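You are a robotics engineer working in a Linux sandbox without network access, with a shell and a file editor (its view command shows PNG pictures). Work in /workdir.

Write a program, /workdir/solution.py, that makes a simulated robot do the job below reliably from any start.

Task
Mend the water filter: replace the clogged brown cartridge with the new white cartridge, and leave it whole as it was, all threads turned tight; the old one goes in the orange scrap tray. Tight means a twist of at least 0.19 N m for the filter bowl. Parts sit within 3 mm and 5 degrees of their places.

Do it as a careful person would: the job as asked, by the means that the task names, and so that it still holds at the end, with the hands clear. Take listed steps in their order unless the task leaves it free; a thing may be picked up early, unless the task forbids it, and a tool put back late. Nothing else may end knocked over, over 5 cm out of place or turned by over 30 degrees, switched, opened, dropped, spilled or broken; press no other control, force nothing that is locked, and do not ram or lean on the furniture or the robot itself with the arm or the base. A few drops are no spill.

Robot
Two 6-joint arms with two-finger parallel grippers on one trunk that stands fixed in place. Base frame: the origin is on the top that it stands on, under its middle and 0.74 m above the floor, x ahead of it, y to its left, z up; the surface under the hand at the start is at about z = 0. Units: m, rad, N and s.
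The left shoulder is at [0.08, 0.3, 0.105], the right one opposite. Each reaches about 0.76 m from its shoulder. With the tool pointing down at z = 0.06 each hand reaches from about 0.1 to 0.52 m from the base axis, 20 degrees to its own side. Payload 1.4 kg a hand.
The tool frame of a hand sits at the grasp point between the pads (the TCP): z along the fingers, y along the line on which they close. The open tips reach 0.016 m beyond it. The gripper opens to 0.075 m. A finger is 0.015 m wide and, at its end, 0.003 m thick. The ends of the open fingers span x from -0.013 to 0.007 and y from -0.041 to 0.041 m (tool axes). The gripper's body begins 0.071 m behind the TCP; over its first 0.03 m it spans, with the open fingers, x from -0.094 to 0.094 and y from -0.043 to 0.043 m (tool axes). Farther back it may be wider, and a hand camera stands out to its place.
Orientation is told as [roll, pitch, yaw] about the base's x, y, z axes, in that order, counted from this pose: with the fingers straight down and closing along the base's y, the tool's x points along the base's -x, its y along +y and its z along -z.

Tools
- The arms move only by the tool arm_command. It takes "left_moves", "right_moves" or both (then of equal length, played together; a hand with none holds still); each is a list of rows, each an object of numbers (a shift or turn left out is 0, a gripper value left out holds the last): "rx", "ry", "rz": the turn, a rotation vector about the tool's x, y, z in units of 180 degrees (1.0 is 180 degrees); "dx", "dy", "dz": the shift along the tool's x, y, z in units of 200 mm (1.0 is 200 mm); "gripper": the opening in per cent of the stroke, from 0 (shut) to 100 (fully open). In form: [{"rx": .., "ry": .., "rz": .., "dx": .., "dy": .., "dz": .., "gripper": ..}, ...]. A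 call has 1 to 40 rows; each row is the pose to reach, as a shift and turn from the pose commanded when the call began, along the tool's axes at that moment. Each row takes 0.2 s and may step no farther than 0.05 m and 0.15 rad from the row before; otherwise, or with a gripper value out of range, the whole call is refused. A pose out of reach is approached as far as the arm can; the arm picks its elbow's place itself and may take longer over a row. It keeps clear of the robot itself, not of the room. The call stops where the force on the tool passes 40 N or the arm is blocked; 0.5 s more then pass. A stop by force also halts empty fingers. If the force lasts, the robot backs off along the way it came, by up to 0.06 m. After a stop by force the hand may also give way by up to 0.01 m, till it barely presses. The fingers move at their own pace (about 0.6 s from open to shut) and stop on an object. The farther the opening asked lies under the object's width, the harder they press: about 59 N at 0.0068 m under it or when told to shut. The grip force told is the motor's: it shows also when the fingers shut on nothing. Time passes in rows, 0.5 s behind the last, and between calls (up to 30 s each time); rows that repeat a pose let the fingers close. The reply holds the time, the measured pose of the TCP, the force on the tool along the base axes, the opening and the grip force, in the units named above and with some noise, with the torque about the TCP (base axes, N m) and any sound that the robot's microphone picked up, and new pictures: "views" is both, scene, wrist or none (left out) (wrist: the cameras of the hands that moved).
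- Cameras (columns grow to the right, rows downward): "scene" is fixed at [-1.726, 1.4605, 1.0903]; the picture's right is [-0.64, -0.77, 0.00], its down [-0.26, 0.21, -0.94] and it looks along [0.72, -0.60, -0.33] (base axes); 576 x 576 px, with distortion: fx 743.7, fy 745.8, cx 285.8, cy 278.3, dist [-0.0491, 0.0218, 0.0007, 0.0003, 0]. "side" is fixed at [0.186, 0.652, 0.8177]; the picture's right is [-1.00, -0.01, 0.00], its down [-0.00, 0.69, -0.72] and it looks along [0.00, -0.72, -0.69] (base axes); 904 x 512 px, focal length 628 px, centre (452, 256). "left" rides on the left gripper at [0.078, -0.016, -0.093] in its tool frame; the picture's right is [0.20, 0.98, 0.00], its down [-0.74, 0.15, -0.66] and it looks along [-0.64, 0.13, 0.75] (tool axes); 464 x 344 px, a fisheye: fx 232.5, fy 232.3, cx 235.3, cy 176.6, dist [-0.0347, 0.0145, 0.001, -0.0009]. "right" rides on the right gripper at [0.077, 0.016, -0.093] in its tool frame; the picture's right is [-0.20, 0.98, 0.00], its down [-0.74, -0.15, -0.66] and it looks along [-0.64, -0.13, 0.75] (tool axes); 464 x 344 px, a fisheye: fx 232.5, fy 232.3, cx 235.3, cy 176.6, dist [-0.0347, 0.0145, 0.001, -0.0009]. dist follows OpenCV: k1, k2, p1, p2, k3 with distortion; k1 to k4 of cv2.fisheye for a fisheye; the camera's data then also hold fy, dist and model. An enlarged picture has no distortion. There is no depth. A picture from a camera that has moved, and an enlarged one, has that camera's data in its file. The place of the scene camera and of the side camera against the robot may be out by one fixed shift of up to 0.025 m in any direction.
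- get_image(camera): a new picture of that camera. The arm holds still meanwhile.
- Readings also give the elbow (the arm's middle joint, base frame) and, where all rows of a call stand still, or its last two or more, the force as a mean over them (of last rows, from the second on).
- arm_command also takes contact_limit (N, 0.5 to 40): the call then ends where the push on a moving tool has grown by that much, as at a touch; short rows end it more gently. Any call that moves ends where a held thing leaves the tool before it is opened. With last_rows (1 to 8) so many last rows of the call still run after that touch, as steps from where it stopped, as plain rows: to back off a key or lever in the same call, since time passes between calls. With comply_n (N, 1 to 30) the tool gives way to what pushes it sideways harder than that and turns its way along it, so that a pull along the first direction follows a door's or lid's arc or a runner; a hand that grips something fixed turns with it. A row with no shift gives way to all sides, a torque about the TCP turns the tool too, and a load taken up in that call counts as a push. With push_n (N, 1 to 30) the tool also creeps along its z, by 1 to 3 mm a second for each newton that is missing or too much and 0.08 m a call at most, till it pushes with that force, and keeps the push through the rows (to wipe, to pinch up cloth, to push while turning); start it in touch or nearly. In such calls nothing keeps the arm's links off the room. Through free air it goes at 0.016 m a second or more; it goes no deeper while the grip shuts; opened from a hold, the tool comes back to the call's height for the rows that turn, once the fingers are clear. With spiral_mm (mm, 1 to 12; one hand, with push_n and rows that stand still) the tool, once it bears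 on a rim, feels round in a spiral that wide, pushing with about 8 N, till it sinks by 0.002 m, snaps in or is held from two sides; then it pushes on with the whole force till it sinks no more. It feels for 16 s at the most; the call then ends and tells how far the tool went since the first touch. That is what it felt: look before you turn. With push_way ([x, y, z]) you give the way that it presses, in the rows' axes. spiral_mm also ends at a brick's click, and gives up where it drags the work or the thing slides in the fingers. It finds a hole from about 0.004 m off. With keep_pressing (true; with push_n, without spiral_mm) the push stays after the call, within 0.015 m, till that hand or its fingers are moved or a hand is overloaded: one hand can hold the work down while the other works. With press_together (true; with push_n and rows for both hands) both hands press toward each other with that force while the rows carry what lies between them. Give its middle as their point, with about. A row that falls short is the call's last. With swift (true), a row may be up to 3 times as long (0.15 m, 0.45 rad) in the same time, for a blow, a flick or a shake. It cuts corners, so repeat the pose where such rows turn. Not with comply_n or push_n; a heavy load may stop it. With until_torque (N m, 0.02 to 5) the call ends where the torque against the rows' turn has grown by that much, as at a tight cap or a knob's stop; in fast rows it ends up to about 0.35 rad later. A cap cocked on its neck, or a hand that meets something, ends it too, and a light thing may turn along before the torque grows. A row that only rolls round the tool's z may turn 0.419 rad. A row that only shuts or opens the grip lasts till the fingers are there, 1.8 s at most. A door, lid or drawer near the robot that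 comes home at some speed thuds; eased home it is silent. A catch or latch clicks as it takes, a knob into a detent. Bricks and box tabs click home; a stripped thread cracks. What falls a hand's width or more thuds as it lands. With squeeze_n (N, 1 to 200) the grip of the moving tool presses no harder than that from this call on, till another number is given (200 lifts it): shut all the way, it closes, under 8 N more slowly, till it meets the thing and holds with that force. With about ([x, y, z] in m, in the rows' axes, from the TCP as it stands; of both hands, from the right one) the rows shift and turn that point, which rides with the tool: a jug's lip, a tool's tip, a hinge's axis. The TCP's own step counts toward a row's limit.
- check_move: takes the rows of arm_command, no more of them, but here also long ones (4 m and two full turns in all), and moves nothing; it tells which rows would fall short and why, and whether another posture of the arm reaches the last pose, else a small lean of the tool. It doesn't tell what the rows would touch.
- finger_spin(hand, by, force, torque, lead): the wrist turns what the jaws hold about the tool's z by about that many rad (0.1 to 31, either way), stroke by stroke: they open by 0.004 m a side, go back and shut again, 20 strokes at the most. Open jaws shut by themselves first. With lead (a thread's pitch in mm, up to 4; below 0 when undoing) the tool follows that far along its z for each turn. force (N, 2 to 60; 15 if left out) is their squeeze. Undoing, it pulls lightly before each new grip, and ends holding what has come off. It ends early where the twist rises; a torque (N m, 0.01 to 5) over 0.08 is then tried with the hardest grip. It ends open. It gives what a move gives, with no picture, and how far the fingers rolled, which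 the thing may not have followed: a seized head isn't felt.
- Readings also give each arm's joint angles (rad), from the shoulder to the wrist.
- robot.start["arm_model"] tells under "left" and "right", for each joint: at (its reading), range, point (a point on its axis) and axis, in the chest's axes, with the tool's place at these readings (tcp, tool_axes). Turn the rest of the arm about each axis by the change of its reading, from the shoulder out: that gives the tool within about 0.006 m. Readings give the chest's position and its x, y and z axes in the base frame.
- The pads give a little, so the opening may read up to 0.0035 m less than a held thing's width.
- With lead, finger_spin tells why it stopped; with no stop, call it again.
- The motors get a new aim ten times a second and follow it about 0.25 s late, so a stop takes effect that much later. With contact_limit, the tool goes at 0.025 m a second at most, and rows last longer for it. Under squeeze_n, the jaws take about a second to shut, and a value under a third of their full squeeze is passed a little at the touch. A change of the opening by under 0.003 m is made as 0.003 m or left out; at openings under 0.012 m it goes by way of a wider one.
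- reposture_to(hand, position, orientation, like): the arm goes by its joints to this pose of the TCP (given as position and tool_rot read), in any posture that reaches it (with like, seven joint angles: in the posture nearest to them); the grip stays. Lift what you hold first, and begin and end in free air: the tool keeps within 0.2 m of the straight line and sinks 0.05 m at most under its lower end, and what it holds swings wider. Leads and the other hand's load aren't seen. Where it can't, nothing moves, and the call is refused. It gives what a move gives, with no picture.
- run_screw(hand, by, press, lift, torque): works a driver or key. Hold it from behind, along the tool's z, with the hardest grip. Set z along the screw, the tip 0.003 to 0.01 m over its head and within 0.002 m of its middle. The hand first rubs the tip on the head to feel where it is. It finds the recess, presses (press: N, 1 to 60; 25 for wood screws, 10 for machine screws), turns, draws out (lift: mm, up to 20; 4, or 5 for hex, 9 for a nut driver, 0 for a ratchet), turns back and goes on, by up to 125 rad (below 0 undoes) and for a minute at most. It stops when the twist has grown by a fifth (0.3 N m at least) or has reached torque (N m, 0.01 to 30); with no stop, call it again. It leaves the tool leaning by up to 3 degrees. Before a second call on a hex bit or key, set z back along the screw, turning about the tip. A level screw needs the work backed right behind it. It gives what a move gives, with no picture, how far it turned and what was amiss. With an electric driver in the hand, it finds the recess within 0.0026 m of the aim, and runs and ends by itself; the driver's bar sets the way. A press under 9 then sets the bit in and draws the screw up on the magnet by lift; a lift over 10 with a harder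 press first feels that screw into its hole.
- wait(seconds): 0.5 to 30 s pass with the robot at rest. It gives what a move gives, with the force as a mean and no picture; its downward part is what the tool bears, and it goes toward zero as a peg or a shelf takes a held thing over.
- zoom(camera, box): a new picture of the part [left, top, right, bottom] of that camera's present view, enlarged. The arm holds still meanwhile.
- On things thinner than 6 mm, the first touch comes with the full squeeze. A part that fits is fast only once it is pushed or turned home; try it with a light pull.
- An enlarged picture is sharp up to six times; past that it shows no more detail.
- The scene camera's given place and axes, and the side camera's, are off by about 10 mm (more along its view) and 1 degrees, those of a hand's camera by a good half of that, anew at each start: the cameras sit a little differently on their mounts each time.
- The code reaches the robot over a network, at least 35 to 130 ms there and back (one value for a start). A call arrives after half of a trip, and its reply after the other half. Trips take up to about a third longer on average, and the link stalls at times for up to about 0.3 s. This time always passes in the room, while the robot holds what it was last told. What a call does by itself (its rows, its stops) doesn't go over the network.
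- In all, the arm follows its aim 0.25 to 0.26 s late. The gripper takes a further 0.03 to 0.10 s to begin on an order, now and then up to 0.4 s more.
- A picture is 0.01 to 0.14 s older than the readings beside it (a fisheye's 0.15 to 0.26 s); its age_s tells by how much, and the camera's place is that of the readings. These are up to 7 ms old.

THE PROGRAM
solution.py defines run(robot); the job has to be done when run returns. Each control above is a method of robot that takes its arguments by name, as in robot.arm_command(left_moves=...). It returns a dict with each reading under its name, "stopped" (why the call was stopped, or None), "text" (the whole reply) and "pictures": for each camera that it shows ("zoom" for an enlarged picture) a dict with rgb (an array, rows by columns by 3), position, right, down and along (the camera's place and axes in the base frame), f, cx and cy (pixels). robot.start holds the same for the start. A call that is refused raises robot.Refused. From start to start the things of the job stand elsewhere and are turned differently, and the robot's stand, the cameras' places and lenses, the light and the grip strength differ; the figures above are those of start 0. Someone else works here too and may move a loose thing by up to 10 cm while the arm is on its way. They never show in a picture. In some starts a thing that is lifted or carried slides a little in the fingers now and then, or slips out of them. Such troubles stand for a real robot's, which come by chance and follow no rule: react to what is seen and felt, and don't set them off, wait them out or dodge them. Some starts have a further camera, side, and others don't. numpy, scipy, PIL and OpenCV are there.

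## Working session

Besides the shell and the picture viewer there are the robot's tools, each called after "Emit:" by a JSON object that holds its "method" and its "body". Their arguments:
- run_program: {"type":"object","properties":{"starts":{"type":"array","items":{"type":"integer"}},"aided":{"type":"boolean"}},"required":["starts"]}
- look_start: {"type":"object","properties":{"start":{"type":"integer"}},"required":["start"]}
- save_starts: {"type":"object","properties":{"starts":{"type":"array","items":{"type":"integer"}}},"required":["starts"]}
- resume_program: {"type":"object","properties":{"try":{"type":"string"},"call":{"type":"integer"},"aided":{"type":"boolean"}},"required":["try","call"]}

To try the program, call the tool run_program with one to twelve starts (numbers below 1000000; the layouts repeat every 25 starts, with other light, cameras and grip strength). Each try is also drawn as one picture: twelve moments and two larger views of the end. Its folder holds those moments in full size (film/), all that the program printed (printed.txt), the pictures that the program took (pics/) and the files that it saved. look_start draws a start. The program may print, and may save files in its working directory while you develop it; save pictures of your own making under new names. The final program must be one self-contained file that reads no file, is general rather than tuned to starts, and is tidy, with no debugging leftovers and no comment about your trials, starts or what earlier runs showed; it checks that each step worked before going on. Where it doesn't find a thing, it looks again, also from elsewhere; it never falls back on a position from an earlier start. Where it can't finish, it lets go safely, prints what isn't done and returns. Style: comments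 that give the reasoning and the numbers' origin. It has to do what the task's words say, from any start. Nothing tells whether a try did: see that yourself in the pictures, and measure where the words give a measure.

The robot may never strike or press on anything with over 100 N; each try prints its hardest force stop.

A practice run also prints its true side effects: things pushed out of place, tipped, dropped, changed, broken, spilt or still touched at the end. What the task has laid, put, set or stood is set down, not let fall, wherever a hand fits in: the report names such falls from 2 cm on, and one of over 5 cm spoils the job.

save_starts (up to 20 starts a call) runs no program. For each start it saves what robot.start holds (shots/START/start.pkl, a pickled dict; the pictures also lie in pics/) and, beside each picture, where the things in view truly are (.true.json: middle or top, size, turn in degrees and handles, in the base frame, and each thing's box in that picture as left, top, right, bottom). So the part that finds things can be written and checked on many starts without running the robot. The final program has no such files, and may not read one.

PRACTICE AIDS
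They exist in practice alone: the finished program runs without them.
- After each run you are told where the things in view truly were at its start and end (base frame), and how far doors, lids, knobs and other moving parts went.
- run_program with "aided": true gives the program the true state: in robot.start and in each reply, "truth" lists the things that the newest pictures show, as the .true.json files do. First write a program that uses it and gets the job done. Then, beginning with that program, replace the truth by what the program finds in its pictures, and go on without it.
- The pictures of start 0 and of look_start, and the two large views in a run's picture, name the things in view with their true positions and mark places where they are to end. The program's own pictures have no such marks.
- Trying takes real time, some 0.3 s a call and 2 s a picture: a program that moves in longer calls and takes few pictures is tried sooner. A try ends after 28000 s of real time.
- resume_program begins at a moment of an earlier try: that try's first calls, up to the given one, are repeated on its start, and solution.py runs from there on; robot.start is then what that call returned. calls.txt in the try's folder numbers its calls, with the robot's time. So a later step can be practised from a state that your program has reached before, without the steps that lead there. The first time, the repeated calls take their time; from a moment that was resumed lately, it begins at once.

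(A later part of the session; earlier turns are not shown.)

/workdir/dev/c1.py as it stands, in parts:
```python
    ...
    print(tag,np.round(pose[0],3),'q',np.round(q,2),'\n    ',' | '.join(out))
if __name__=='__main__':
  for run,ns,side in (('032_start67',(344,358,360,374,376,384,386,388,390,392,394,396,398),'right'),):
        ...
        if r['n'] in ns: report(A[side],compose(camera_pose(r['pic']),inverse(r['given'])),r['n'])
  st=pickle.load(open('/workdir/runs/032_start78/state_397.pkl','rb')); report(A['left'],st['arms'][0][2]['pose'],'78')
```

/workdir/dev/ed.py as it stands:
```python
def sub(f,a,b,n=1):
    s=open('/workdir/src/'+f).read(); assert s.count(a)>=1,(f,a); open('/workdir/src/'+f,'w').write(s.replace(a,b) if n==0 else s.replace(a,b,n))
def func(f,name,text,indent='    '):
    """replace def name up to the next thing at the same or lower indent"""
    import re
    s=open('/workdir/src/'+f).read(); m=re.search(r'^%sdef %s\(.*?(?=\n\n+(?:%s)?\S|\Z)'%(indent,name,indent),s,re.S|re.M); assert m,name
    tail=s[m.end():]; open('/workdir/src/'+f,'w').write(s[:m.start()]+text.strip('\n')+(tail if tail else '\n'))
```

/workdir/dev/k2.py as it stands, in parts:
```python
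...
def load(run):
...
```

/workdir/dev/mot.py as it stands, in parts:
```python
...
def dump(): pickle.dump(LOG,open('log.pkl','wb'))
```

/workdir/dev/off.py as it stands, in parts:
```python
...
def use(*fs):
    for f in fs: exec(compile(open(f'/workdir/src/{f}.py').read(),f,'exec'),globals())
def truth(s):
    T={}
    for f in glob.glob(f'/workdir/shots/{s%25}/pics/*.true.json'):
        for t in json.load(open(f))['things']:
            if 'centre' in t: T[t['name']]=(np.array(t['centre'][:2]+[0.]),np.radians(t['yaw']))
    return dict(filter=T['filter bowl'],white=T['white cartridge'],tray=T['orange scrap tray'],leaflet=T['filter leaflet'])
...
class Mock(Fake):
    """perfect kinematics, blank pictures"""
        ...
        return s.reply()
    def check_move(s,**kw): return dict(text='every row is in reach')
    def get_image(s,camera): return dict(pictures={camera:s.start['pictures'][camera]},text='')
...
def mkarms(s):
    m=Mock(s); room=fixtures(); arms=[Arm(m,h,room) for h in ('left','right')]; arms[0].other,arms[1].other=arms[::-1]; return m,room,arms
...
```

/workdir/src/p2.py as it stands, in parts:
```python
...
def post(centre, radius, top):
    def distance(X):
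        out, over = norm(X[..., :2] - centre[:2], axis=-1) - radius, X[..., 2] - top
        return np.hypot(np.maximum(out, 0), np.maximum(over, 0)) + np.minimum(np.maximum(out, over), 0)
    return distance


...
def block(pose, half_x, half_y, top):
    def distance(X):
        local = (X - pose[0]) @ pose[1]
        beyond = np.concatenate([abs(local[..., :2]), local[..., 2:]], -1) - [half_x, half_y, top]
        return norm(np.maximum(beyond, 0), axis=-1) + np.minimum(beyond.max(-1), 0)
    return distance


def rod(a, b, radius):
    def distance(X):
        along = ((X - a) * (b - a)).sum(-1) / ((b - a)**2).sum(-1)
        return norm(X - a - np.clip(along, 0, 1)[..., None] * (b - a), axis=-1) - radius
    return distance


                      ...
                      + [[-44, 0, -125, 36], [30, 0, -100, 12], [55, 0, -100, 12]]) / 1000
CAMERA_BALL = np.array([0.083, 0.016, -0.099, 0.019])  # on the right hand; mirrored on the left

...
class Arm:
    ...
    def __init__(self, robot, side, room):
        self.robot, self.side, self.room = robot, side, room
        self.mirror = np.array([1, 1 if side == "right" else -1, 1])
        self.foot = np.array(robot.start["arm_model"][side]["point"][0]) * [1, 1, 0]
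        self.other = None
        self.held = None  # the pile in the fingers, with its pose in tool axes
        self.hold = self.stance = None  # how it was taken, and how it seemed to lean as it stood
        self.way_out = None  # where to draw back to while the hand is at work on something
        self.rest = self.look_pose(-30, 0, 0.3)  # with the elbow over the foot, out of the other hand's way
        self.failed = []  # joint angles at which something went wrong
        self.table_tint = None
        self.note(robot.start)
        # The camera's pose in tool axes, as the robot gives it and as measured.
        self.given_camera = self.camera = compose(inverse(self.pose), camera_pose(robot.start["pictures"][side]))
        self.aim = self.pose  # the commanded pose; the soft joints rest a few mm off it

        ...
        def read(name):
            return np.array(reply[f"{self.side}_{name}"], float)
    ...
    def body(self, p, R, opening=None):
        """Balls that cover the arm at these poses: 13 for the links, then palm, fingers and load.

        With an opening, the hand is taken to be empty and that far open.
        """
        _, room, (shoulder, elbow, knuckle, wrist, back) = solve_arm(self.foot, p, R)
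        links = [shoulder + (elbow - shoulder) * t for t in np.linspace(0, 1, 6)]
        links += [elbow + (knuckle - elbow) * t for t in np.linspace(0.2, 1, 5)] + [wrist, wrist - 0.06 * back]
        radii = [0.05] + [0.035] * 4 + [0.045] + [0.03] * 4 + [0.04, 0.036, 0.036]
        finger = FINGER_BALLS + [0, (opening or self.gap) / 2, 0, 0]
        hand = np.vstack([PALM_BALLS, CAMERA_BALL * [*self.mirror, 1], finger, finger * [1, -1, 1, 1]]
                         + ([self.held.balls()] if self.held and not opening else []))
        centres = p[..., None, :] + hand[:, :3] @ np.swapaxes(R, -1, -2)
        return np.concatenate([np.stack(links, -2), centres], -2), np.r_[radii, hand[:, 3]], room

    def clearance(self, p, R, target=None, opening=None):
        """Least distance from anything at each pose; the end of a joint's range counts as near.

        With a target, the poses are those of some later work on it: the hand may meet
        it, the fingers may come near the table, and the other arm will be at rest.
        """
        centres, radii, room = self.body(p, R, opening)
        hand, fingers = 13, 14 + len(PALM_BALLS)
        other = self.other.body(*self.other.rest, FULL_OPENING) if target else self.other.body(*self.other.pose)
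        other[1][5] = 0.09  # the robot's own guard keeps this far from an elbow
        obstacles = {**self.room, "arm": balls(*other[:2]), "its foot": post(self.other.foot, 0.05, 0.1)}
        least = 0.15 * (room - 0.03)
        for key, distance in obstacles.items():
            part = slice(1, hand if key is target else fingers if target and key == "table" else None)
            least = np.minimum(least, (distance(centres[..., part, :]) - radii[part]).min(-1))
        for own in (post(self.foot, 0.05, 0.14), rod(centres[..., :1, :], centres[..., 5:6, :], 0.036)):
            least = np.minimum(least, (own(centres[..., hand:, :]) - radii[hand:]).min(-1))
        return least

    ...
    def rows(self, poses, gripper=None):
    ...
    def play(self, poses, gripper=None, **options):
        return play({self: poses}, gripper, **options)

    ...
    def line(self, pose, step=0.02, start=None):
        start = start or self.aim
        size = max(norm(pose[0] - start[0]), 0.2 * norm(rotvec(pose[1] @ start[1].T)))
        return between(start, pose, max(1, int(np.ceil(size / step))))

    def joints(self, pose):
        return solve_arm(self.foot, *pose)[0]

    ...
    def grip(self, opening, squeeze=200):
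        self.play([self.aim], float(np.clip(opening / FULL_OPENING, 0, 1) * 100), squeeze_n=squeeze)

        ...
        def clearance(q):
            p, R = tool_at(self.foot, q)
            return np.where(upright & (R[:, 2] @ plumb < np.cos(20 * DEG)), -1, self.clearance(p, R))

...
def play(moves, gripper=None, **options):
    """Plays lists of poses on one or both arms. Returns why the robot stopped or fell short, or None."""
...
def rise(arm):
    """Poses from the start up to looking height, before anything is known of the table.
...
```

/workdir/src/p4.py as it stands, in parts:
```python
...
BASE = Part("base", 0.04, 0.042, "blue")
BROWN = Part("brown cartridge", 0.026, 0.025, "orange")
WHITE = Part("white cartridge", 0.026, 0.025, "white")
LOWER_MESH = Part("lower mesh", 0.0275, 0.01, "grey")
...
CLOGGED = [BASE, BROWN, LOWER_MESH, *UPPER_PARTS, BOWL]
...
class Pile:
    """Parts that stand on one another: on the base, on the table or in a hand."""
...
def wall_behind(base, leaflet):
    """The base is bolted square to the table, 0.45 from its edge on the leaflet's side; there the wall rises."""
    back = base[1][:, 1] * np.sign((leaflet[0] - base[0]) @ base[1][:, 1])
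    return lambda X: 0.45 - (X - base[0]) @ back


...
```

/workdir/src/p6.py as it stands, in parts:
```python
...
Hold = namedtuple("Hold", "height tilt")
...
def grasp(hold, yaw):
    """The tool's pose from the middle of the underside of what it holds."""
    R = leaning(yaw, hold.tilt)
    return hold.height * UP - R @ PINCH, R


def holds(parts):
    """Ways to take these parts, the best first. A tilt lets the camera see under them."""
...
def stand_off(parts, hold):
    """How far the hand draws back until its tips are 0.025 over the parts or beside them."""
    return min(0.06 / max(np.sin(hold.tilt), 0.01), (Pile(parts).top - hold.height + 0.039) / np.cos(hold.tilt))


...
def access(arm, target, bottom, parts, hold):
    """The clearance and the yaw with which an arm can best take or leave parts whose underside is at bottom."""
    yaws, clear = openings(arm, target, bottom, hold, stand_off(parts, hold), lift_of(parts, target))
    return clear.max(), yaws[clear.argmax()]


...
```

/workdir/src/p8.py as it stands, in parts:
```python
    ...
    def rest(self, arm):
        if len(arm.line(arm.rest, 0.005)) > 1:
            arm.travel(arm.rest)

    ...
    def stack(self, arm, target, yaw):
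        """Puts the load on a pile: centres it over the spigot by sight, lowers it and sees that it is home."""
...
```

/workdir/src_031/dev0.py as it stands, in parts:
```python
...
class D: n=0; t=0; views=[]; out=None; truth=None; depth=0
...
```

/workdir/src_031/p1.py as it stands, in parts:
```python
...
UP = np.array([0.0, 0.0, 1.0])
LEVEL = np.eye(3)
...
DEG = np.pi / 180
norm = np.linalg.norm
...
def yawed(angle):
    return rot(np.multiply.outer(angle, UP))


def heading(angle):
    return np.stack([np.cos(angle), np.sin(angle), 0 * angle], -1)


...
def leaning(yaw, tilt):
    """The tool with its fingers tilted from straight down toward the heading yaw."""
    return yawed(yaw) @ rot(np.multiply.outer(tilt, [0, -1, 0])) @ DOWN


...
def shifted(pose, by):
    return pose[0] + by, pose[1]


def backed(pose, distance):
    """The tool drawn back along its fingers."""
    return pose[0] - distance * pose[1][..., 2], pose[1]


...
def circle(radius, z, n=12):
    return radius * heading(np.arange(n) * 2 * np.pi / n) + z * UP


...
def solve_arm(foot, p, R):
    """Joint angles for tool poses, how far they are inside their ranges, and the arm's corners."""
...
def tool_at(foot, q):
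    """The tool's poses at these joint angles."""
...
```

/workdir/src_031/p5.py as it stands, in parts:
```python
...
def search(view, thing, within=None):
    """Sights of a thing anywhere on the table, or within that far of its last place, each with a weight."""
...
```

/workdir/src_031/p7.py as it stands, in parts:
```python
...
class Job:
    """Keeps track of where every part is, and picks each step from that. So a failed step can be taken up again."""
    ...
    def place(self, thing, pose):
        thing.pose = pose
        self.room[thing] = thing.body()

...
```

View /workdir/pics/m.png

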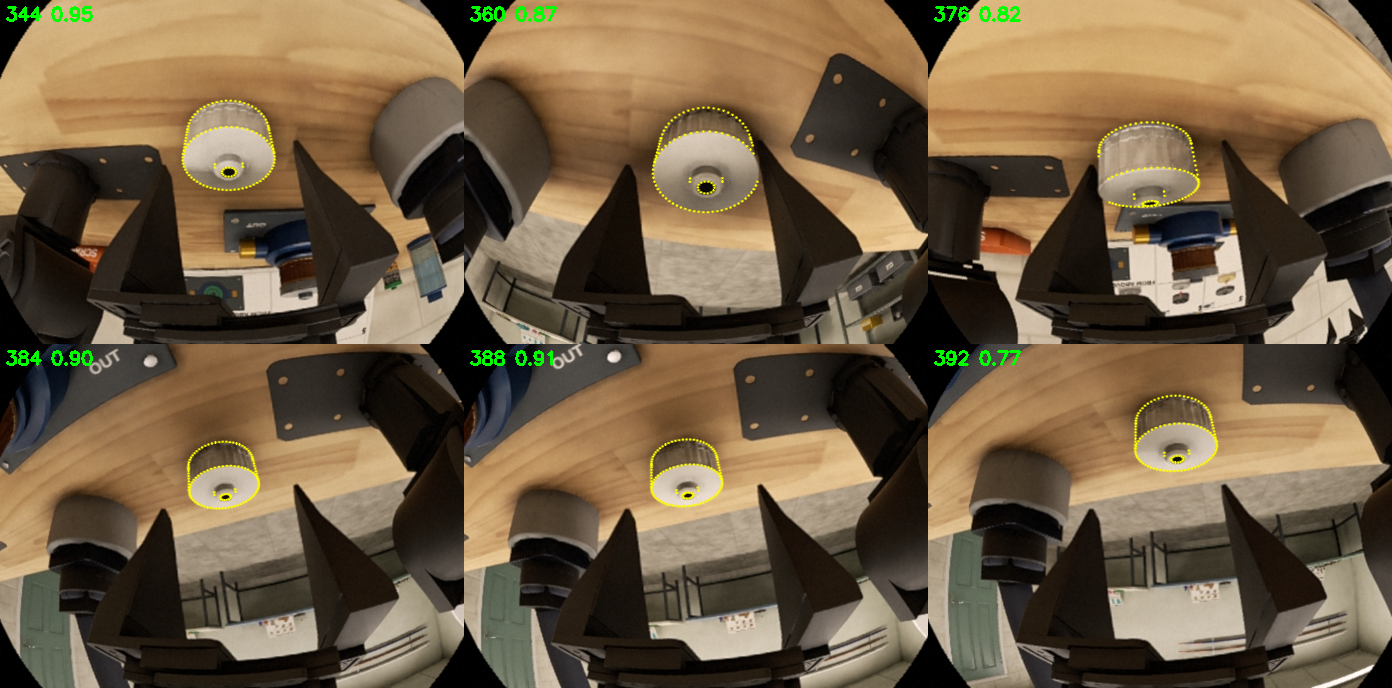

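```bash
cd /workdir && ls src; head -40 dev/g1.py; head -30 dev/g4.py; python3 - <<'EOF'
import pickle,pprint
s=pickle.load(open('/workdir/shots/0/start.pkl','rb')); pprint.pprint(s['arm_model']['right']); print(s.keys())
EOF
```

```text
dev0.py
e1.py
e2.py
e3.py
e4.py
e5.py
e6.py
p1.py
p2.py
p3.py
p4.py
p5.py
p6.py
p7.py
p8.py
x0.py
exec(open('/workdir/dev/off.py').read()); use('p1','p2'); import re,collections
D=pickle.load(open('/workdir/runs/027_start8/probes.pkl','rb')); m,room,arms=mkarms(8); A={a.side:a for a in arms}
S=[]
for d in D:
    g=re.search(r'\(row (\d+): ([^;]*);',d['text']); d['k'],d['why']=(int(g[1])-1,g[2]) if g else (None,'ok')
print(collections.Counter(d['why'] for d in D))
for why in ("the arm would meet the other arm","the arm would meet the robot's body","the arm would meet itself"):
  rows=collections.defaultdict(list)
  for d in D:
    if d['why']!=why or d['k']<6: continue
    a=A[d['side']]; a.gap=d['gap']; p=d['poses'][d['k']]; c,rad,_=a.body(*p); oc,orad,_=a.other.body(*d['other'],0.075)
    if 'other' in why:
        M=cdist(c,oc)-rad[:,None]-orad; M=np.c_[M,post(a.other.foot,.05,.1)(c)-rad]; i,j=np.unravel_index(M.argmin(),M.shape); key=('foot' if j==len(oc) else 'o%d'%j if j<13 else 'ohand')
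    else:
        M=np.c_[room['mast'](c)-rad,room['mast foot'](c)-rad,post(a.foot,.05,.14)(c)-rad,rod(c[:1],c[5:6],.036)(c)-rad,post(a.other.foot,.05,.1)(c)-rad]; M[:13,2:4]=1; i,j=np.unravel_index(M.argmin(),M.shape); key=['mast','mastfoot','ownfoot','ownupper','ofoot'][j]
    part='link' if i<13 else 'palm' if i<13+len(PALM_BALLS) else 'cam' if i==13+len(PALM_BALLS) else 'finger%d'%((i-14-len(PALM_BALLS))%7)
    rows[key,part].append(M.min()*1000)
  print(why)
  for k in sorted(rows): print('  ',k,len(rows[k]),np.percentile(rows[k],[0,50,100]).round())
print(collections.Counter(d['why'] for d in D if d['k'] is not None and d['k']<6))
exec(open('/workdir/dev/off.py').read()); use('p1','p2')
m,room,arms=mkarms(8); a=arms[1]
for az in (-85,-70,-55,-40,-25,-10,0):
  for reach in (.26,.30,.33,.36):
    p=a.look_pose(az,0,reach); q,r,(s,e,k,w,b)=solve_arm(a.foot,*p); print(az,reach,'elbow',e,'tcp',p[0],'room %.2f'%r)
{'at': [0.00471, 0.07121, 0.0, 1.73032, 1.33413, 1.56399, -0.00332],
 'axis': [[0.0, 0.0, 1.0],
          [-0.0048, 1.0, 0.0],
          [0.0, 0.0, 0.0],
          [-0.0048, 1.0, 0.0],
          [-0.0048, 1.0, 0.0],
          [-1.0, -0.0048, -0.006],
          [0.006, 0.0069, -1.0]],
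 'point': [[0.06, -0.3, -0.0409],
           [0.08, -0.2999, 0.0],
           [0.08, -0.2999, 0.0],
           [0.0988, -0.2998, 0.2634],
           [0.351, -0.2986, 0.2658],
           [0.3909, -0.2984, 0.192],
           [0.3517, -0.2984, 0.1565]],
 'range': [[-2.58309, 3.01942],
           [-1.53589, 2.05949],
           [0.0, 0.0],
           [0.03491, 3.05433],
           [-1.53589, 1.53589],
           [0.03491, 3.10669],
           [-2.05949, 2.05949]],
 'slides': [False, False, False, False, False, False, False],
 'tcp': [0.3084, -0.2978, 0.0252],
 'tool_axes': [[-1.0, -0.0081, -0.006],
               [-0.0081, 0.9999, 0.0068],
               [0.006, 0.0069, -1.0]]}
dict_keys(['stopped', 'text', 't', 'left_position', 'left_tool_rot', 'left_ft_force', 'left_torque', 'left_finger_gap', 'left_gripper_force', 'left_joint angles', 'left_elbow', 'right_position', 'right_tool_rot', 'right_ft_force', 'right_torque', 'right_finger_gap', 'right_gripper_force', 'right_joint angles', 'right_elbow', 'chest position', 'chest axes', 'pictures', 'arm_model'])
```

```bash
cd /workdir && cat > src/e7.py <<'EOF'


import pickle
def run(robot):
    job=Job(robot); play({a:rise(a) for a in job.arms})
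    for a in job.arms: job.rest(a)
    rng=np.random.default_rng(1); D=[]
    for a,gap,count in ((job.arms[1],0.0,350),(job.arms[1],.075,450),(job.arms[0],.075,150)):
        a.grip(gap); k=0
        while k<count:
            az=rng.uniform(-2.4,2.4) if rng.random()<.4 else rng.uniform(1.0,2.4)*a.mirror[1]
            end=a.foot+rng.uniform(.06,.16)*heading(az)+rng.uniform(0,.1)*UP
            R=leaning(az+rng.normal(0,1.2),rng.uniform(0,45*DEG)*(gap>0 or rng.random()<.5))
            el=rng.choice([90,rng.uniform(0,90)])*DEG; way=np.cos(el)*heading(az)+np.sin(el)*UP
            poses=[(end+way*d,R) for d in np.linspace(.124,0,32)]
            P=np.array([p for p,_ in poses]); RR=np.array([R]*32); q,room,_=solve_arm(a.foot,P,RR)
            poses=poses[:np.argmax(np.r_[room,-1]<.03)]
            if len(poses)<12 or a.clearance(*poses[0])<.02: continue
            lead=list(zip(*tool_at(a.foot,np.linspace(a.joints(a.aim),q[0],9)[1:-1])))
            try: t=robot.check_move(**{a.side+'_moves':a.rows(lead+poses)})['text']
            except robot.Refused as e: t='refused '+str(e)
            D.append(dict(side=a.side,gap=a.gap,poses=lead+poses,text=t,other=a.other.pose)); k+=1
    pickle.dump(D,open('probes.pkl','wb'))
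EOF
./b.sh p1.py p2.py p3.py p4.py p5.py p6.py p7.py p8.py e7.py
```

```text
(no output)
```

Emit:
{"method": "run_program", "body": {"starts": [8], "aided": true}}

```text
start 8: the program ran to its end; ended at 110 s after 958 calls; force stops 0; side effects: none; picture: runs/033_start8/film.png
truly, at the start (base frame, m): white cartridge middle [0.151, -0.113, 0.016], turned -131.0 degrees; mesh screen middle [0.165, 0.13, 0.076], turned -90.0 degrees; resin cartridge middle [0.165, 0.13, 0.093], turned -90.0 degrees; mesh screen middle [0.165, 0.13, 0.111], turned -90.0 degrees; carbon cartridge middle [0.165, 0.13, 0.128], turned -90.0 degrees; top strainer middle [0.165, 0.13, 0.146], turned -90.0 degrees; filter bowl middle [0.165, 0.13, 0.107], turned -90.0 degrees; clogged brown cartridge middle [0.165, 0.13, 0.058], turned -90.0 degrees; orange scrap tray top [0.282, -0.196, 0.004], turned -75.0 degrees; filter leaflet middle [0.463, 0.232, 0.133], turned -85.0 degrees; orange scrap tray middle [0.282, -0.196, 0.014], turned -75.0 degrees
truly, at the end (base frame, m): white cartridge middle [0.151, -0.113, 0.016], turned -131.0 degrees; mesh screen middle [0.165, 0.13, 0.076], turned -90.0 degrees; resin cartridge middle [0.165, 0.13, 0.093], turned -90.0 degrees; mesh screen middle [0.165, 0.13, 0.111], turned -90.0 degrees; carbon cartridge middle [0.165, 0.13, 0.128], turned -90.0 degrees; top strainer middle [0.165, 0.13, 0.146], turned -90.0 degrees; filter bowl middle [0.165, 0.13, 0.107], turned -90.0 degrees; clogged brown cartridge middle [0.165, 0.13, 0.058], turned -90.0 degrees; orange scrap tray top [0.282, -0.196, 0.004], turned -75.0 degrees; filter leaflet middle [0.463, 0.232, 0.133], turned -85.0 degrees; orange scrap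 tray middle [0.282, -0.196, 0.014], turned -75.0 degrees
```

```bash
cd /workdir && cat > dev/c2.py <<'EOF'
exec(open('/workdir/dev/off.py').read()); use('p1','p2'); import re,collections
D=pickle.load(open('/workdir/runs/033_start8/probes.pkl','rb')); m,room,arms=mkarms(8); A={a.side:a for a in arms}
for d in D:
    g=re.search(r'\(row (\d+): ([^;]*);',d['text']); d['k'],d['why']=(int(g[1])-1,g[2]) if g else (None,'ok' if 'every row' in d['text'] else d['text'][:40])
if __name__=='__main__':
  print(collections.Counter((d['why'],d['k'] is not None and d['k']<8) for d in D))
  import matplotlib; matplotlib.use('Agg'); import matplotlib.pyplot as plt
  f,ax=plt.subplots(1,2,figsize=(15,8)); 
  for d in D:
    if d['gap']>.01 or d['side']!='right': continue
    if d['k'] is not None and d['k']<8: continue
    p,R=d['poses'][d['k'] if d['k'] is not None else -1]; t=p+R@[0,0,.016]; a=A['right']
    c={'ok':'g',"the arm would meet the robot's body":'r','the arm would meet itself':'b'}.get(d['why'],'k')
    ax[0].plot(t[0],t[1],c+'.'); 
    if c=='r': ax[0].text(t[0],t[1],'%d'%(t[2]*1000),fontsize=8)
    ax[1].plot(norm((t-a.foot)[:2]),t[2],c+'.')
  ax[0].set_aspect(1); ax[1].set_aspect(1); ax[0].plot(.06,-.3,'k+'); plt.tight_layout(); plt.savefig('/workdir/pics/m.png',dpi=90)
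EOF
python3 dev/c2.py
```

```text
Counter({("the arm would meet the robot's body", False): 673, ('ok', False): 210, ("the arm would meet the robot's body", True): 67})Traceback (most recent call last):
  File "/workdir/dev/c2.py", line 7, in <module>
    import matplotlib; matplotlib.use('Agg'); import matplotlib.pyplot as plt
    ^^^^^^^^^^^^^^^^^
ModuleNotFoundError: No module named 'matplotlib'
```

View /workdir/pics/m.png

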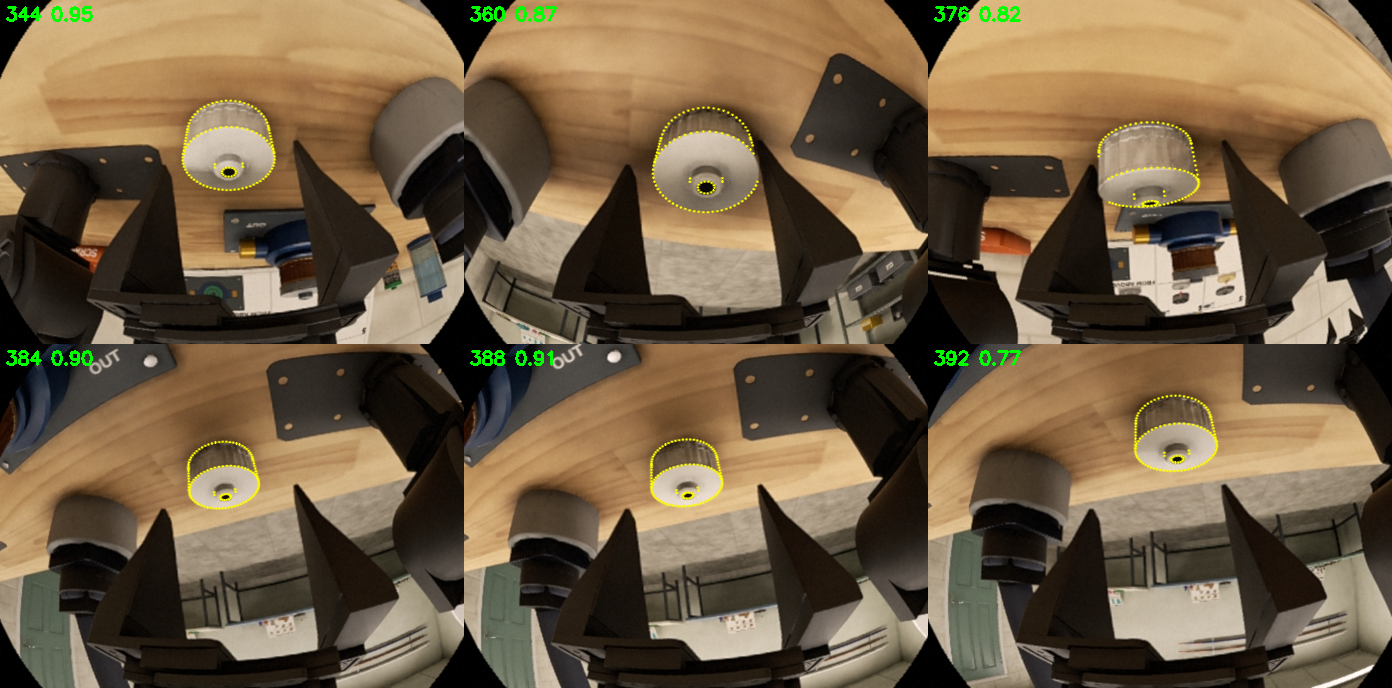

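```bash
cd /workdir && python3 - <<'EOF'
exec(open('/workdir/dev/c2.py').read().split("if __name__")[0])
im=np.full((800,1500,3),255,np.uint8); S=2200; a=A['right']
for d in D:
    if d['gap']>.01 or d['side']!='right' or d['k'] is not None and d['k']<8: continue
    p,R=d['poses'][d['k'] if d['k'] is not None else -1]; t=p+R@[0,0,.016]-a.foot
    c=(0,160,0) if d['k'] is None else (220,0,0); u=(int(400+t[0]*S),int(400-t[1]*S))
    cv2.circle(im,u,2,c,-1)
    if d['k'] is not None: cv2.putText(im,'%d'%(t[2]*1000),u,0,.35,(0,0,0),1)
    cv2.circle(im,(int(850+abs(t[1])*3000),int(380-t[2]*2500)),2,c,-1); cv2.circle(im,(int(850+abs(t[0])*3000),int(760-t[2]*2500)),2,c,-1)
for r in (.05,.1,.15): cv2.circle(im,(400,400),int(r*S),(200,200,200),1); cv2.line(im,(int(850+r*3000),0),(int(850+r*3000),800),(200,200,200))
for z in (0,.05,.1):
    for b in (380,760): cv2.line(im,(850,int(b-z*2500)),(1500,int(b-z*2500)),(200,200,200))
Image.fromarray(im).save('/workdir/pics/m.png')
EOF
```

```text
(no output)
```

View /workdir/pics/m.png

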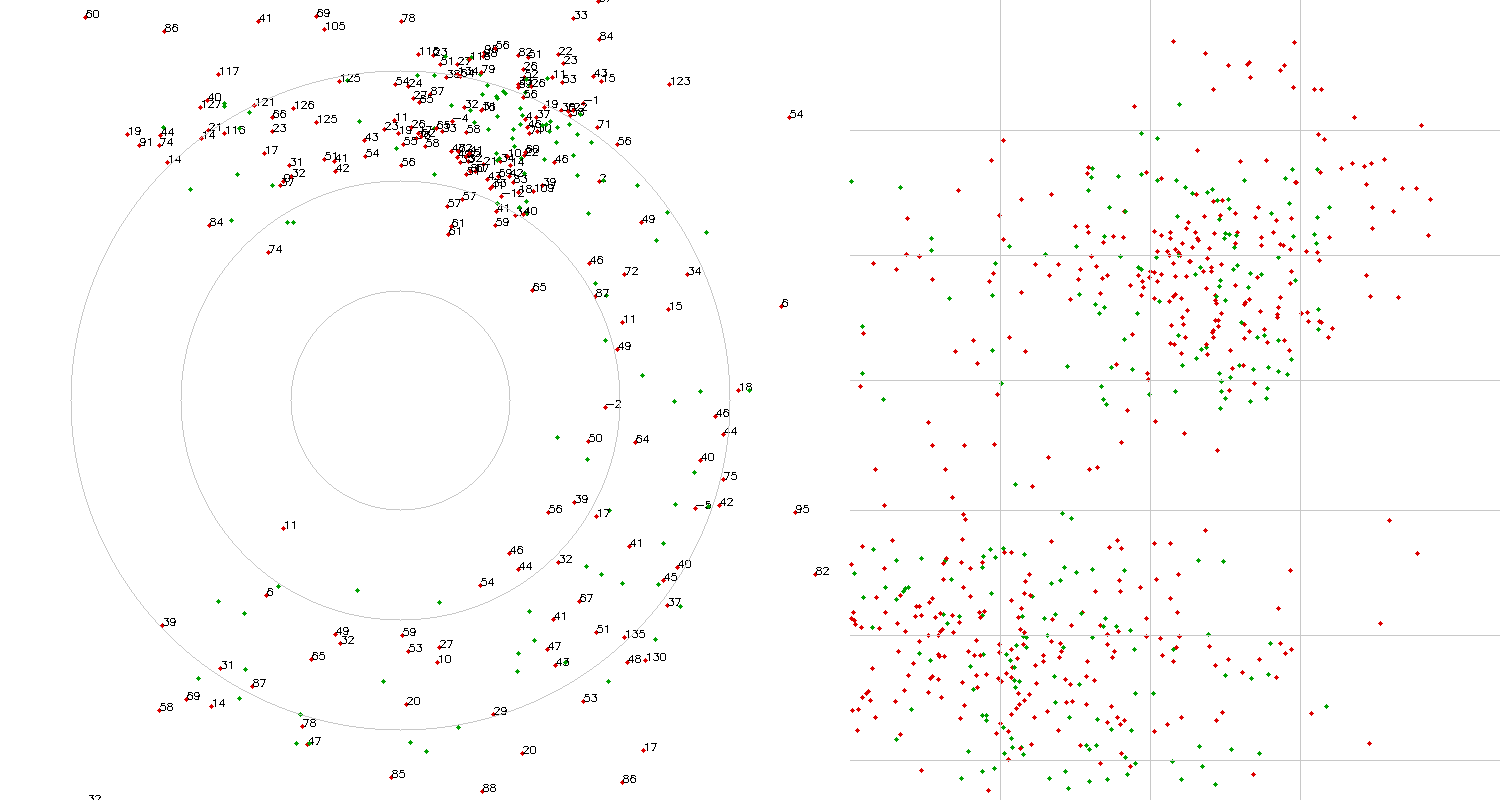

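```bash
cd /workdir && cat > dev/c3.py <<'EOF'
exec(open('/workdir/dev/c2.py').read().split("if __name__")[0])
from scipy.optimize import least_squares
C=[];hit=[]
for d in D:
    if d['k'] is not None and d['k']<8: continue
    a=A[d['side']]; a.gap=d['gap']; pose=d['poses'][d['k'] if d['k'] is not None else -1]; c,rad,_=a.body(*pose)
    # plus a ball at the palm's far +x corner, to test
    C.append((c-a.foot)*a.mirror); hit.append(d['k'] is not None)
C=np.array(C); hit=np.array(hit); O=np.zeros(3); mf=np.array([-.06,.3,0])
def parts(x):
    H=C[:,13:]; r=rad[13:]
    return np.stack([block((O,LEVEL),*x[:3])(H)-r,post(O,*x[3:5])(H)-r,rod(C[:,:1],C[:,5:6],x[5])(H)-r,norm(H-C[:,:1],axis=-1)-x[6]-r,
      np.minimum(post(mf,.048,.085)(H),rod(mf+[0,0,.06],mf+[-.085,0,.6],.025)(H))-r],1)
def res(x):
    c=parts(x).min((1,2)); return np.where(hit,c,np.minimum(c,0))
for x0 in ([.036,.105,.055,.05,.14,.036,.05],[.036,.105,.055,.03,.1,.036,.06]):
    s=least_squares(res,x0,loss='soft_l1',f_scale=.003); print(s.x,s.cost)
def rep(x):
    P=parts(x); c=P.min((1,2)); rows=collections.defaultdict(list)
    for k in np.where(hit)[0]:
        i,j=np.unravel_index(P[k].argmin(),P[k].shape); j+=13
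        rows[['box','post','upper','shoulder','mast'][i],'palm%d'%(j-13) if j<25 else 'cam' if j==25 else 'f%d'%((j-26)%7)].append(c[k]*1000)
    for k in sorted(rows): print('  ',k,len(rows[k]),np.percentile(rows[k],[0,10,50,90,100]).round())
    print('hit',np.percentile(c[hit]*1000,[0,10,50,90,97,100]).round(),'ok',np.percentile(c[~hit]*1000,[0,5,10,50]).round())
print('old',np.percentile(parts([0,0,0,.05,.14,.036,0]).min((1,2))[hit]*1000,[0,10,50,90,97,100]).round())
rep(s.x)
EOF
python3 dev/c3.py
```

```text
[0.0285 0.1049 0.0541 0.0208 0.0769 0.0359 0.0395] 0.0035012724539200644
[ 0.0279  0.1045  0.0552 -0.0322  0.1     0.038  -0.1063] 0.0038440748799447922
old [-21.  -8.   2.  20.  31.  43.]
   ('box', 'cam') 22 [-14. -11.  -6.  11.  14.]
   ('box', 'f0') 65 [-6. -3.  1.  5. 10.]
   ('box', 'f1') 32 [-9. -5.  1.  7.  8.]
   ('box', 'f2') 5 [-8. -7. -2. -2. -2.]
   ('box', 'f3') 31 [-12.  -7.  -0.   4.   8.]
   ('box', 'f4') 1 [-1. -1. -1. -1. -1.]
   ('box', 'f5') 11 [-9. -4. -2.  3.  6.]
   ('box', 'palm11') 1 [-12. -12. -12. -12. -12.]
   ('upper', 'cam') 355 [-14.  -5.  -0.   4.  16.]
   ('upper', 'f3') 15 [-4. -3.  0.  2.  3.]
   ('upper', 'f4') 3 [-2. -1.  2.  5.  6.]
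   ('upper', 'f5') 87 [-6. -3.  1.  6. 10.]
   ('upper', 'palm11') 31 [-13.  -9.  -3.   0.   5.]
   ('upper', 'palm6') 11 [-1.  1.  4.  7.  7.]
   ('upper', 'palm8') 3 [-1.  0.  3.  4.  4.]
hit [-14.  -6.   0.   5.   8.  16.] ok [-5. -1.  2. 14.]
```

```bash
cd /workdir && cat > dev/c4.py <<'EOF'
exec(open('/workdir/dev/c2.py').read().split("if __name__")[0])
from scipy.optimize import least_squares
D2=pickle.load(open('/workdir/runs/027_start8/probes.pkl','rb'))
for d in D2:
    g=re.search(r'\(row (\d+): ([^;]*);',d['text']); d['k'],d['why']=(int(g[1])-1,g[2]) if g else (None,'ok')
C=[];hit=[];PP=[];RR=[];gaps=[]
for d in D+[d for d in D2 if 'body' in d['why']]:
    if d['k'] is not None and d['k']<8: continue
    a=A[d['side']]; a.gap=d['gap']; pose=d['poses'][d['k'] if d['k'] is not None else -1]; c,rad,_=a.body(*pose)
    C.append((c-a.foot)*a.mirror); hit.append(d['k'] is not None); PP.append((pose[0]-a.foot)*a.mirror); RR.append(a.mirror[:,None]*pose[1]*a.mirror)
C=np.array(C); hit=np.array(hit); PP=np.array(PP); RR=np.array(RR); O=np.zeros(3); mf=np.array([-.06,.3,0]); print(len(C))
def dist(H,up=.036):
    return np.stack([block((O,LEVEL),.03,.105,.055)(H),rod(C[:,:1],C[:,5:6],up)(H),post(mf,.048,.085)(H),rod(mf+[0,0,.06],mf+[-.085,0,.6],.025)(H)],1)
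keep=[k for k in range(13,40) if k not in(25,)]; keepl=list(range(1,13))
def parts(x):
    B=x.reshape(-1,4); H=np.concatenate([C[:,keep],PP[:,None]+B[:,:3]@RR.transpose(0,2,1)],1); P=dist(H)-np.r_[rad[keep],B[:,3]]
    L=dist(C[:,keepl])-rad[keepl]; L[:,:2]=1
    return np.concatenate([P,L],2)
def res(x):
    c=parts(x).min((1,2)); return np.r_[np.where(hit,c,np.minimum(c,0)),(x-x0)*.05]
def rep(x):
    P=parts(x); c=P.min((1,2)); rows=collections.defaultdict(list)
    for k in np.where(hit)[0]:
        i,j=np.unravel_index(P[k].argmin(),P[k].shape)
        rows[['box','upper','mfoot','mast'][i],'palm' if j<12 else 'finger' if j<26 else 'cam' if j<26+len(x)//4 else 'link'].append(c[k]*1000)
    for k in sorted(rows): print('  ',k,len(rows[k]),np.percentile(rows[k],[0,10,50,90,100]).round())
    print('hit',np.percentile(c[hit]*1000,[0,10,50,90,97,100]).round(),'ok',np.percentile(c[~hit]*1000,[0,5,10,50]).round())
rep(CAMERA_BALL)
for x0 in (CAMERA_BALL,np.array([[.083,0,-.099,.015],[.083,.03,-.099,.015]]).ravel(),np.array([[.07,0,-.11,.012],[.07,.03,-.11,.012],[.095,0,-.09,.012],[.095,.03,-.09,.012]]).ravel()):
    s=least_squares(res,x0,loss='soft_l1',f_scale=.003); print(np.round(s.x.reshape(-1,4)*1000),s.cost); rep(s.x)
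    st=pickle.load(open('/workdir/runs/032_start78/state_397.pkl','rb')); a=A['left']; p=st['arms'][0][2]['pose']; c,_,_=a.body(*p); B=s.x.reshape(-1,4); print('78:',rod(c[:1],c[5:6],.036)(p[0]+B[:,:3]*a.mirror@p[1].T)-B[:,3])
EOF
python3 dev/c4.py
```

```text
1253
   ('box', 'cam') 24 [-14. -10.  -6.  12.  14.]
   ('box', 'finger') 167 [-13.  -6.   1.   5.  12.]
   ('box', 'palm') 2 [-14. -13.  -7.  -1.   0.]
   ('mast', 'cam') 75 [-32. -26. -18. -10.  -1.]
   ('mast', 'finger') 104 [-32. -28. -19.  -9.   3.]
   ('mast', 'link') 16 [-31. -28. -26.  34.  79.]
   ('mast', 'palm') 32 [-32. -27. -17.  -9.  -4.]
   ('mfoot', 'cam') 15 [-16. -15. -10.  -4.   1.]
   ('mfoot', 'finger') 17 [-23. -16. -11.  -4.  -3.]
   ('upper', 'cam') 422 [-12.  -3.   2.   7.  18.]
   ('upper', 'finger') 127 [-4. -1.  3.  8. 11.]
   ('upper', 'palm') 42 [-11.  -7.   1.   7.   9.]
hit [-32. -19.   0.   6.  10.  79.] ok [-8.  1.  4. 15.]
[[  87.   18. -110.   20.]] 0.01645664705210877
   ('box', 'cam') 18 [-10.  -7.  -2.   8.   9.]
   ('box', 'finger') 167 [-13.  -6.   1.   5.  12.]
   ('box', 'palm') 3 [-14. -12.  -3.  -0.   0.]
   ('mast', 'cam') 74 [-37. -32. -22. -12.  -3.]
   ('mast', 'finger') 104 [-32. -28. -19.  -9.   3.]
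   ('mast', 'link') 18 [-31. -28. -24.  17.  79.]
   ('mast', 'palm') 32 [-32. -27. -17.  -9.  -4.]
   ('mfoot', 'cam') 14 [-14. -14. -10.  -3.  -2.]
   ('mfoot', 'finger') 17 [-23. -16. -11.  -4.  -3.]
   ('upper', 'cam') 423 [-12.  -3.   1.   5.  11.]
   ('upper', 'finger') 129 [-4. -1.  3.  8. 11.]
   ('upper', 'palm') 44 [-11.  -6.   1.   7.   9.]
hit [-37. -21.   0.   5.   7.  79.] ok [-8.  2.  4. 16.]
78: [0.0197]
[[ 112.    8. -122.   -0.]
 [  98.   48. -113.   -3.]] 0.01459062595233376
   ('box', 'cam') 5 [ 2.  3.  9. 12. 15.]
   ('box', 'finger') 170 [-13.  -6.   1.   5.  12.]
   ('box', 'palm') 10 [-14.  -4.  13.  16.  16.]
   ('mast', 'cam') 63 [-23. -14.  -7.   1.   8.]
   ('mast', 'finger') 104 [-32. -28. -19.  -9.   3.]
   ('mast', 'link') 20 [-31. -28. -21.  10.  79.]
   ('mast', 'palm') 49 [-32. -25. -15.   2.  10.]
   ('mfoot', 'cam') 6 [-18. -15.  -6.   0.   0.]
   ('mfoot', 'finger') 18 [-23. -16. -11.  -3.   1.]
   ('upper', 'cam') 398 [-7. -4.  0.  7. 19.]
   ('upper', 'finger') 132 [-4. -1.  3.  8. 17.]
   ('upper', 'palm') 68 [-11.  -4.   4.  10.  13.]
hit [-32. -16.  -0.   7.  11.  79.] ok [-8.  1.  4. 16.]
78: [0.022 0.067]
[[  70.   -1. -116.   11.]
 [  90.   36. -126.   -1.]
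 [  91.   21. -108.   16.]
 [  84.    3. -115.   11.]] 0.016174946639993484
   ('box', 'cam') 18 [-10.  -7.  -1.   8.  13.]
   ('box', 'finger') 167 [-13.  -6.   1.   5.  12.]
   ('box', 'palm') 2 [-14. -13.  -9.  -4.  -3.]
   ('mast', 'cam') 70 [-36. -29. -20.  -9.  -1.]
   ('mast', 'finger') 104 [-32. -28. -19.  -9.   3.]
   ('mast', 'link') 18 [-31. -28. -24.  17.  79.]
   ('mast', 'palm') 36 [-32. -27. -17.  -9.   1.]
   ('mfoot', 'cam') 14 [-14. -14.  -9.  -1.  -1.]
   ('mfoot', 'finger') 17 [-23. -16. -11.  -4.  -3.]
   ('upper', 'cam') 427 [-13.  -3.   1.   5.  14.]
   ('upper', 'finger') 131 [-4. -1.  3.  8. 12.]
   ('upper', 'palm') 39 [-11.  -7.   1.   7.   9.]
hit [-36. -20.  -0.   5.   8.  79.] ok [-8.  2.  4. 15.]
78: [0.0217 0.0554 0.0246 0.015 ]
```

```bash
cd /workdir && cat > dev/ld.py <<'EOF'
# load a saved state into a mock job
exec(open('/workdir/dev/off.py').read()); use('p1','p2','p3','p4','p5','p6','p7_8') if 0 else None
use('p1','p2','p3','p4','p5','p6'); exec(compile(open('/workdir/src/p7.py').read()+open('/workdir/src/p8.py').read(),'p78','exec'))
PARTS={p.name:p for p in CLOGGED+[WHITE]}
def pload(d):
    if not d: return None
    p=Pile([]); vars(p).update(d); p.parts=[PARTS[n] for n in d['parts']]; return p
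def job(run,n):
    st=pickle.load(open(glob.glob(f'/workdir/runs/{run}*/state_{n}.pkl')[0],'rb')); m=Mock(0); m.start=st['start']; s=Job(m)
    s.piles=[pload(p) for p in st['piles']]; s.filter=s.piles[0]; s.tray.pose=st['tray']; s.leaflet.pose=st['leaflet']; vars(s).update(st['job'])
    for a,(h,hold,v) in zip(s.arms,st['arms']): vars(a).update(v); a.held=pload(h); a.hold=hold and Hold(*hold); m.P[a.side]=a.aim
    for th in (s.tray,s.leaflet,*s.piles): s.place(th,th.pose)
    s.room['wall']=wall_behind(s.filter.pose,s.leaflet.pose); return s
EOF
python3 - <<'EOF'
exec(open('/workdir/dev/ld.py').read())
s=job('032_start78',391); w=s.piles[1]; a=s.arms[0]; print(w.pose[0])
for h in holds([WHITE]):
    for b in s.arms: print(b.side,round(h.tilt/DEG),access(b,w,w.pose[0],[WHITE],h))
h=Hold(.012,36*DEG); g=backed(shifted(grasp(h,-1.6187),w.pose[0]),stand_off([WHITE],h)); c,r,_=a.body(*g,.075); print(g[0],a.joints(g),c[25],rod(c[:1],c[5:6],.036)(c[25:26])-r[25], c[0])
st=pickle.load(open('/workdir/runs/032_start78/state_397.pkl','rb')); print(a.joints(st['arms'][0][2]['pose']))
EOF
```

```text
[0.0122 0.0701 0.    ]
left 25 (np.float64(-0.0002346323551552094), np.float64(-1.9328485800947774))
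right 25 (np.float64(-0.02684797702474143), np.float64(1.5421073603266597))
left 10 (np.float64(-0.030777957147397936), np.float64(0.4233459100975674))
right 10 (np.float64(-0.006500181315591292), np.float64(1.856266625685639))
left 0 (np.float64(-0.023050705406142555), np.float64(-3.974883804928143))
right 0 (np.float64(-0.00654724112134578), np.float64(0.7567091969292115))
left 36 (np.float64(0.009800617266311065), np.float64(-1.6186893147357981))
right 36 (np.float64(-0.025149178741821588), np.float64(3.4270629524805356))
[0.0142 0.1125 0.073 ] [-1.9005 -0.7631  2.5788  0.7165  0.1642 -0.23  ] [0.0043 0.2385 0.1043] [0.0101] [0.0535 0.2811 0.105 ]
[-1.8822 -0.7687  2.5629  0.7293  0.1225 -0.3326]
```

```bash
cd /workdir && cat > /tmp/e.py <<'EOF'
exec(open('/workdir/dev/ed.py').read())
sub('p2.py','np.array([0.083, 0.016, -0.099, 0.019])','np.array([0.087, 0.018, -0.108, 0.022])')
sub('p2.py','''"its foot": post(self.other.foot, 0.05, 0.1)}''','''"its base": self.other.base}''')
sub('p2.py','''for own in (post(self.foot, 0.05, 0.14), rod(''','''for own in (self.base, rod(''')
sub('p2.py','''        self.other = None
''','''        self.base = block((self.foot, LEVEL), 0.032, 0.105, 0.056)  # as check_move has it
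        self.other = None
''')
EOF
python3 /tmp/e.py; cat > dev/c5.py <<'EOF'
exec(open('/workdir/dev/ld.py').read())
def scene(n):
    m=Mock(n); s=Job(m); T=truth(n)
    for k,th in (('filter',s.filter),('white',s.piles[1]),('tray',s.tray),('leaflet',s.leaflet)): s.place(th,(T[k][0],yawed(T[k][1])))
    s.filter.parts=[BASE,BROWN,LOWER_MESH]; s.place(s.filter,s.filter.pose); s.room['wall']=wall_behind(s.filter.pose,s.leaflet.pose); return s
if __name__=='__main__':
  tilts=(-36,-25,-10,0,10,25,36,48,60)
  print(tilts)
  for n in range(25):
    s=scene(n); w=s.piles[1]; o=[]
    for a in s.arms: o.append([access(a,w,w.pose[0],[WHITE],Hold(.012+.004*(abs(t)>40),t*DEG))[0]*1000 for t in tilts])
    print(n,np.round(w.pose[0][:2],3),*[' '.join('%3d'%max(x,-9) for x in r)+' |' for r in o])
EOF
python3 dev/c5.py
```

```text
(-36, -25, -10, 0, 10, 25, 36, 48, 60)
0 [ 0.204 -0.325]  -9  -9  -9  -9  -9  -9  -9  -5  -9 |   1  15  24  28  23  15   0  -9  -9 |
1 [ 0.218 -0.14 ]   2  23  24   9  11  35  35   9  -9 |  24  32  34  35  35  33  33   8  -9 |
2 [ 0.351 -0.107]  23  23  12  -9  -9  35  34   9  -9 |   0  22  32  35  35  34  34   9  -9 |
3 [0.021 0.09 ]   2   4   0  -6  -9  10  12   6  -9 |  -1   2   7   9   0  -9  -9  -9  -9 |
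4 [ 0.139 -0.047]   4  13  32  35  34  32  32   7  -9 |  -6   9  33  34  33  32  30   8  -9 |
5 [0.018 0.125]   3   8   5   7   5  18   6  -8  -9 |  -9  -9   3   5   5   4   2  -3  -9 |
6 [ 0.07  -0.084]  -9   0  17  17  15   0   6  -1  -9 |  -2   6  16  11   5  14   9   7  -9 |
7 [ 0.03 -0.14]  -9  -9  -3  -6  -2  11   3  -4  -9 |   6   9   6   4  11   4  -5  -9  -9 |
8 [ 0.151 -0.113]   7   8  17  22  32  35  35   9  -9 |  -6   8  33  33  33  33  27   8  -9 |
9 [0.044 0.143]   4  13  10   7  13   0  -8  -9  -9 |   2   0  -5  -4  -1  10   7   2  -9 |
10 [ 0.133 -0.06 ]  11  15  18  33  35  25  21   6  -9 |  -6   9  30  29  32  31  10   8  -9 |
11 [0.014 0.116]   5   8  11   5  -1  23  15  -2  -9 |  -9  -9   4   4  10  -2   0  -6  -9 |
12 [ 0.097 -0.019]   4  14  20  16   7  12  18   0  -9 |   6  21  21  13   1  18  14   8  -9 |
13 [ 0.016 -0.158]  -9  -9  -9  -9  -9  -4   1   2  -9 |   8  17  18  19  13   2  -7  -9  -9 |
14 [ 0.233 -0.359]  -9  -9  -9  -9  -9  -9  -9  -9  -9 |  12  28  33  34  34  32  18   0  -9 |
15 [0.022 0.156]   5  11  12  14   9   0  -6  -9  -9 |  -9  -9  -9  -9  -9  -1   3   4  -9 |
16 [ 0.06  -0.147]  -9  -9  -8  -9   1   9  13   0  -9 |  -3  -7   0   7   7  -2  -9  -9  -9 |
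17 [ 0.018 -0.152]  -9  -6  -9  -9  -7   0   7   0  -9 |   8  15  15  12  13   2  -2  -9  -9 |
18 [ 0.    -0.151]  -3  -7  -9  -7  -7  -3   1  -1  -9 |   3  21  28  25  23   8   0  -9  -9 |
19 [0.024 0.098]   4   7   4   0  -9  13  18   0  -9 |   2   5   8  14   7  -9  -9  -9  -9 |
20 [0.07  0.098]   7  13  23  19  16  16   6   8  -9 |   9  12  22  23  20   5   9   7  -9 |
21 [0.003 0.109]   1   8  14  11  -8  24  24   0  -9 |  -9  -1   2   8   4  -6  -9  -9  -9 |
22 [0.135 0.022]  11  22  22  22  21  24  21   6  -9 |  -9   6  19  34  26  21   9   8  -9 |
23 [ 0.093 -0.054]  17  30  31  22  11  11  11   6  -9 |   9  30  21  10   5  28  23   8  -9 |
24 [ 0.188 -0.045]  11  24  29  33  34  34  33   8  -9 |  -3  10  31  35  35  34  19   8  -9 |
```

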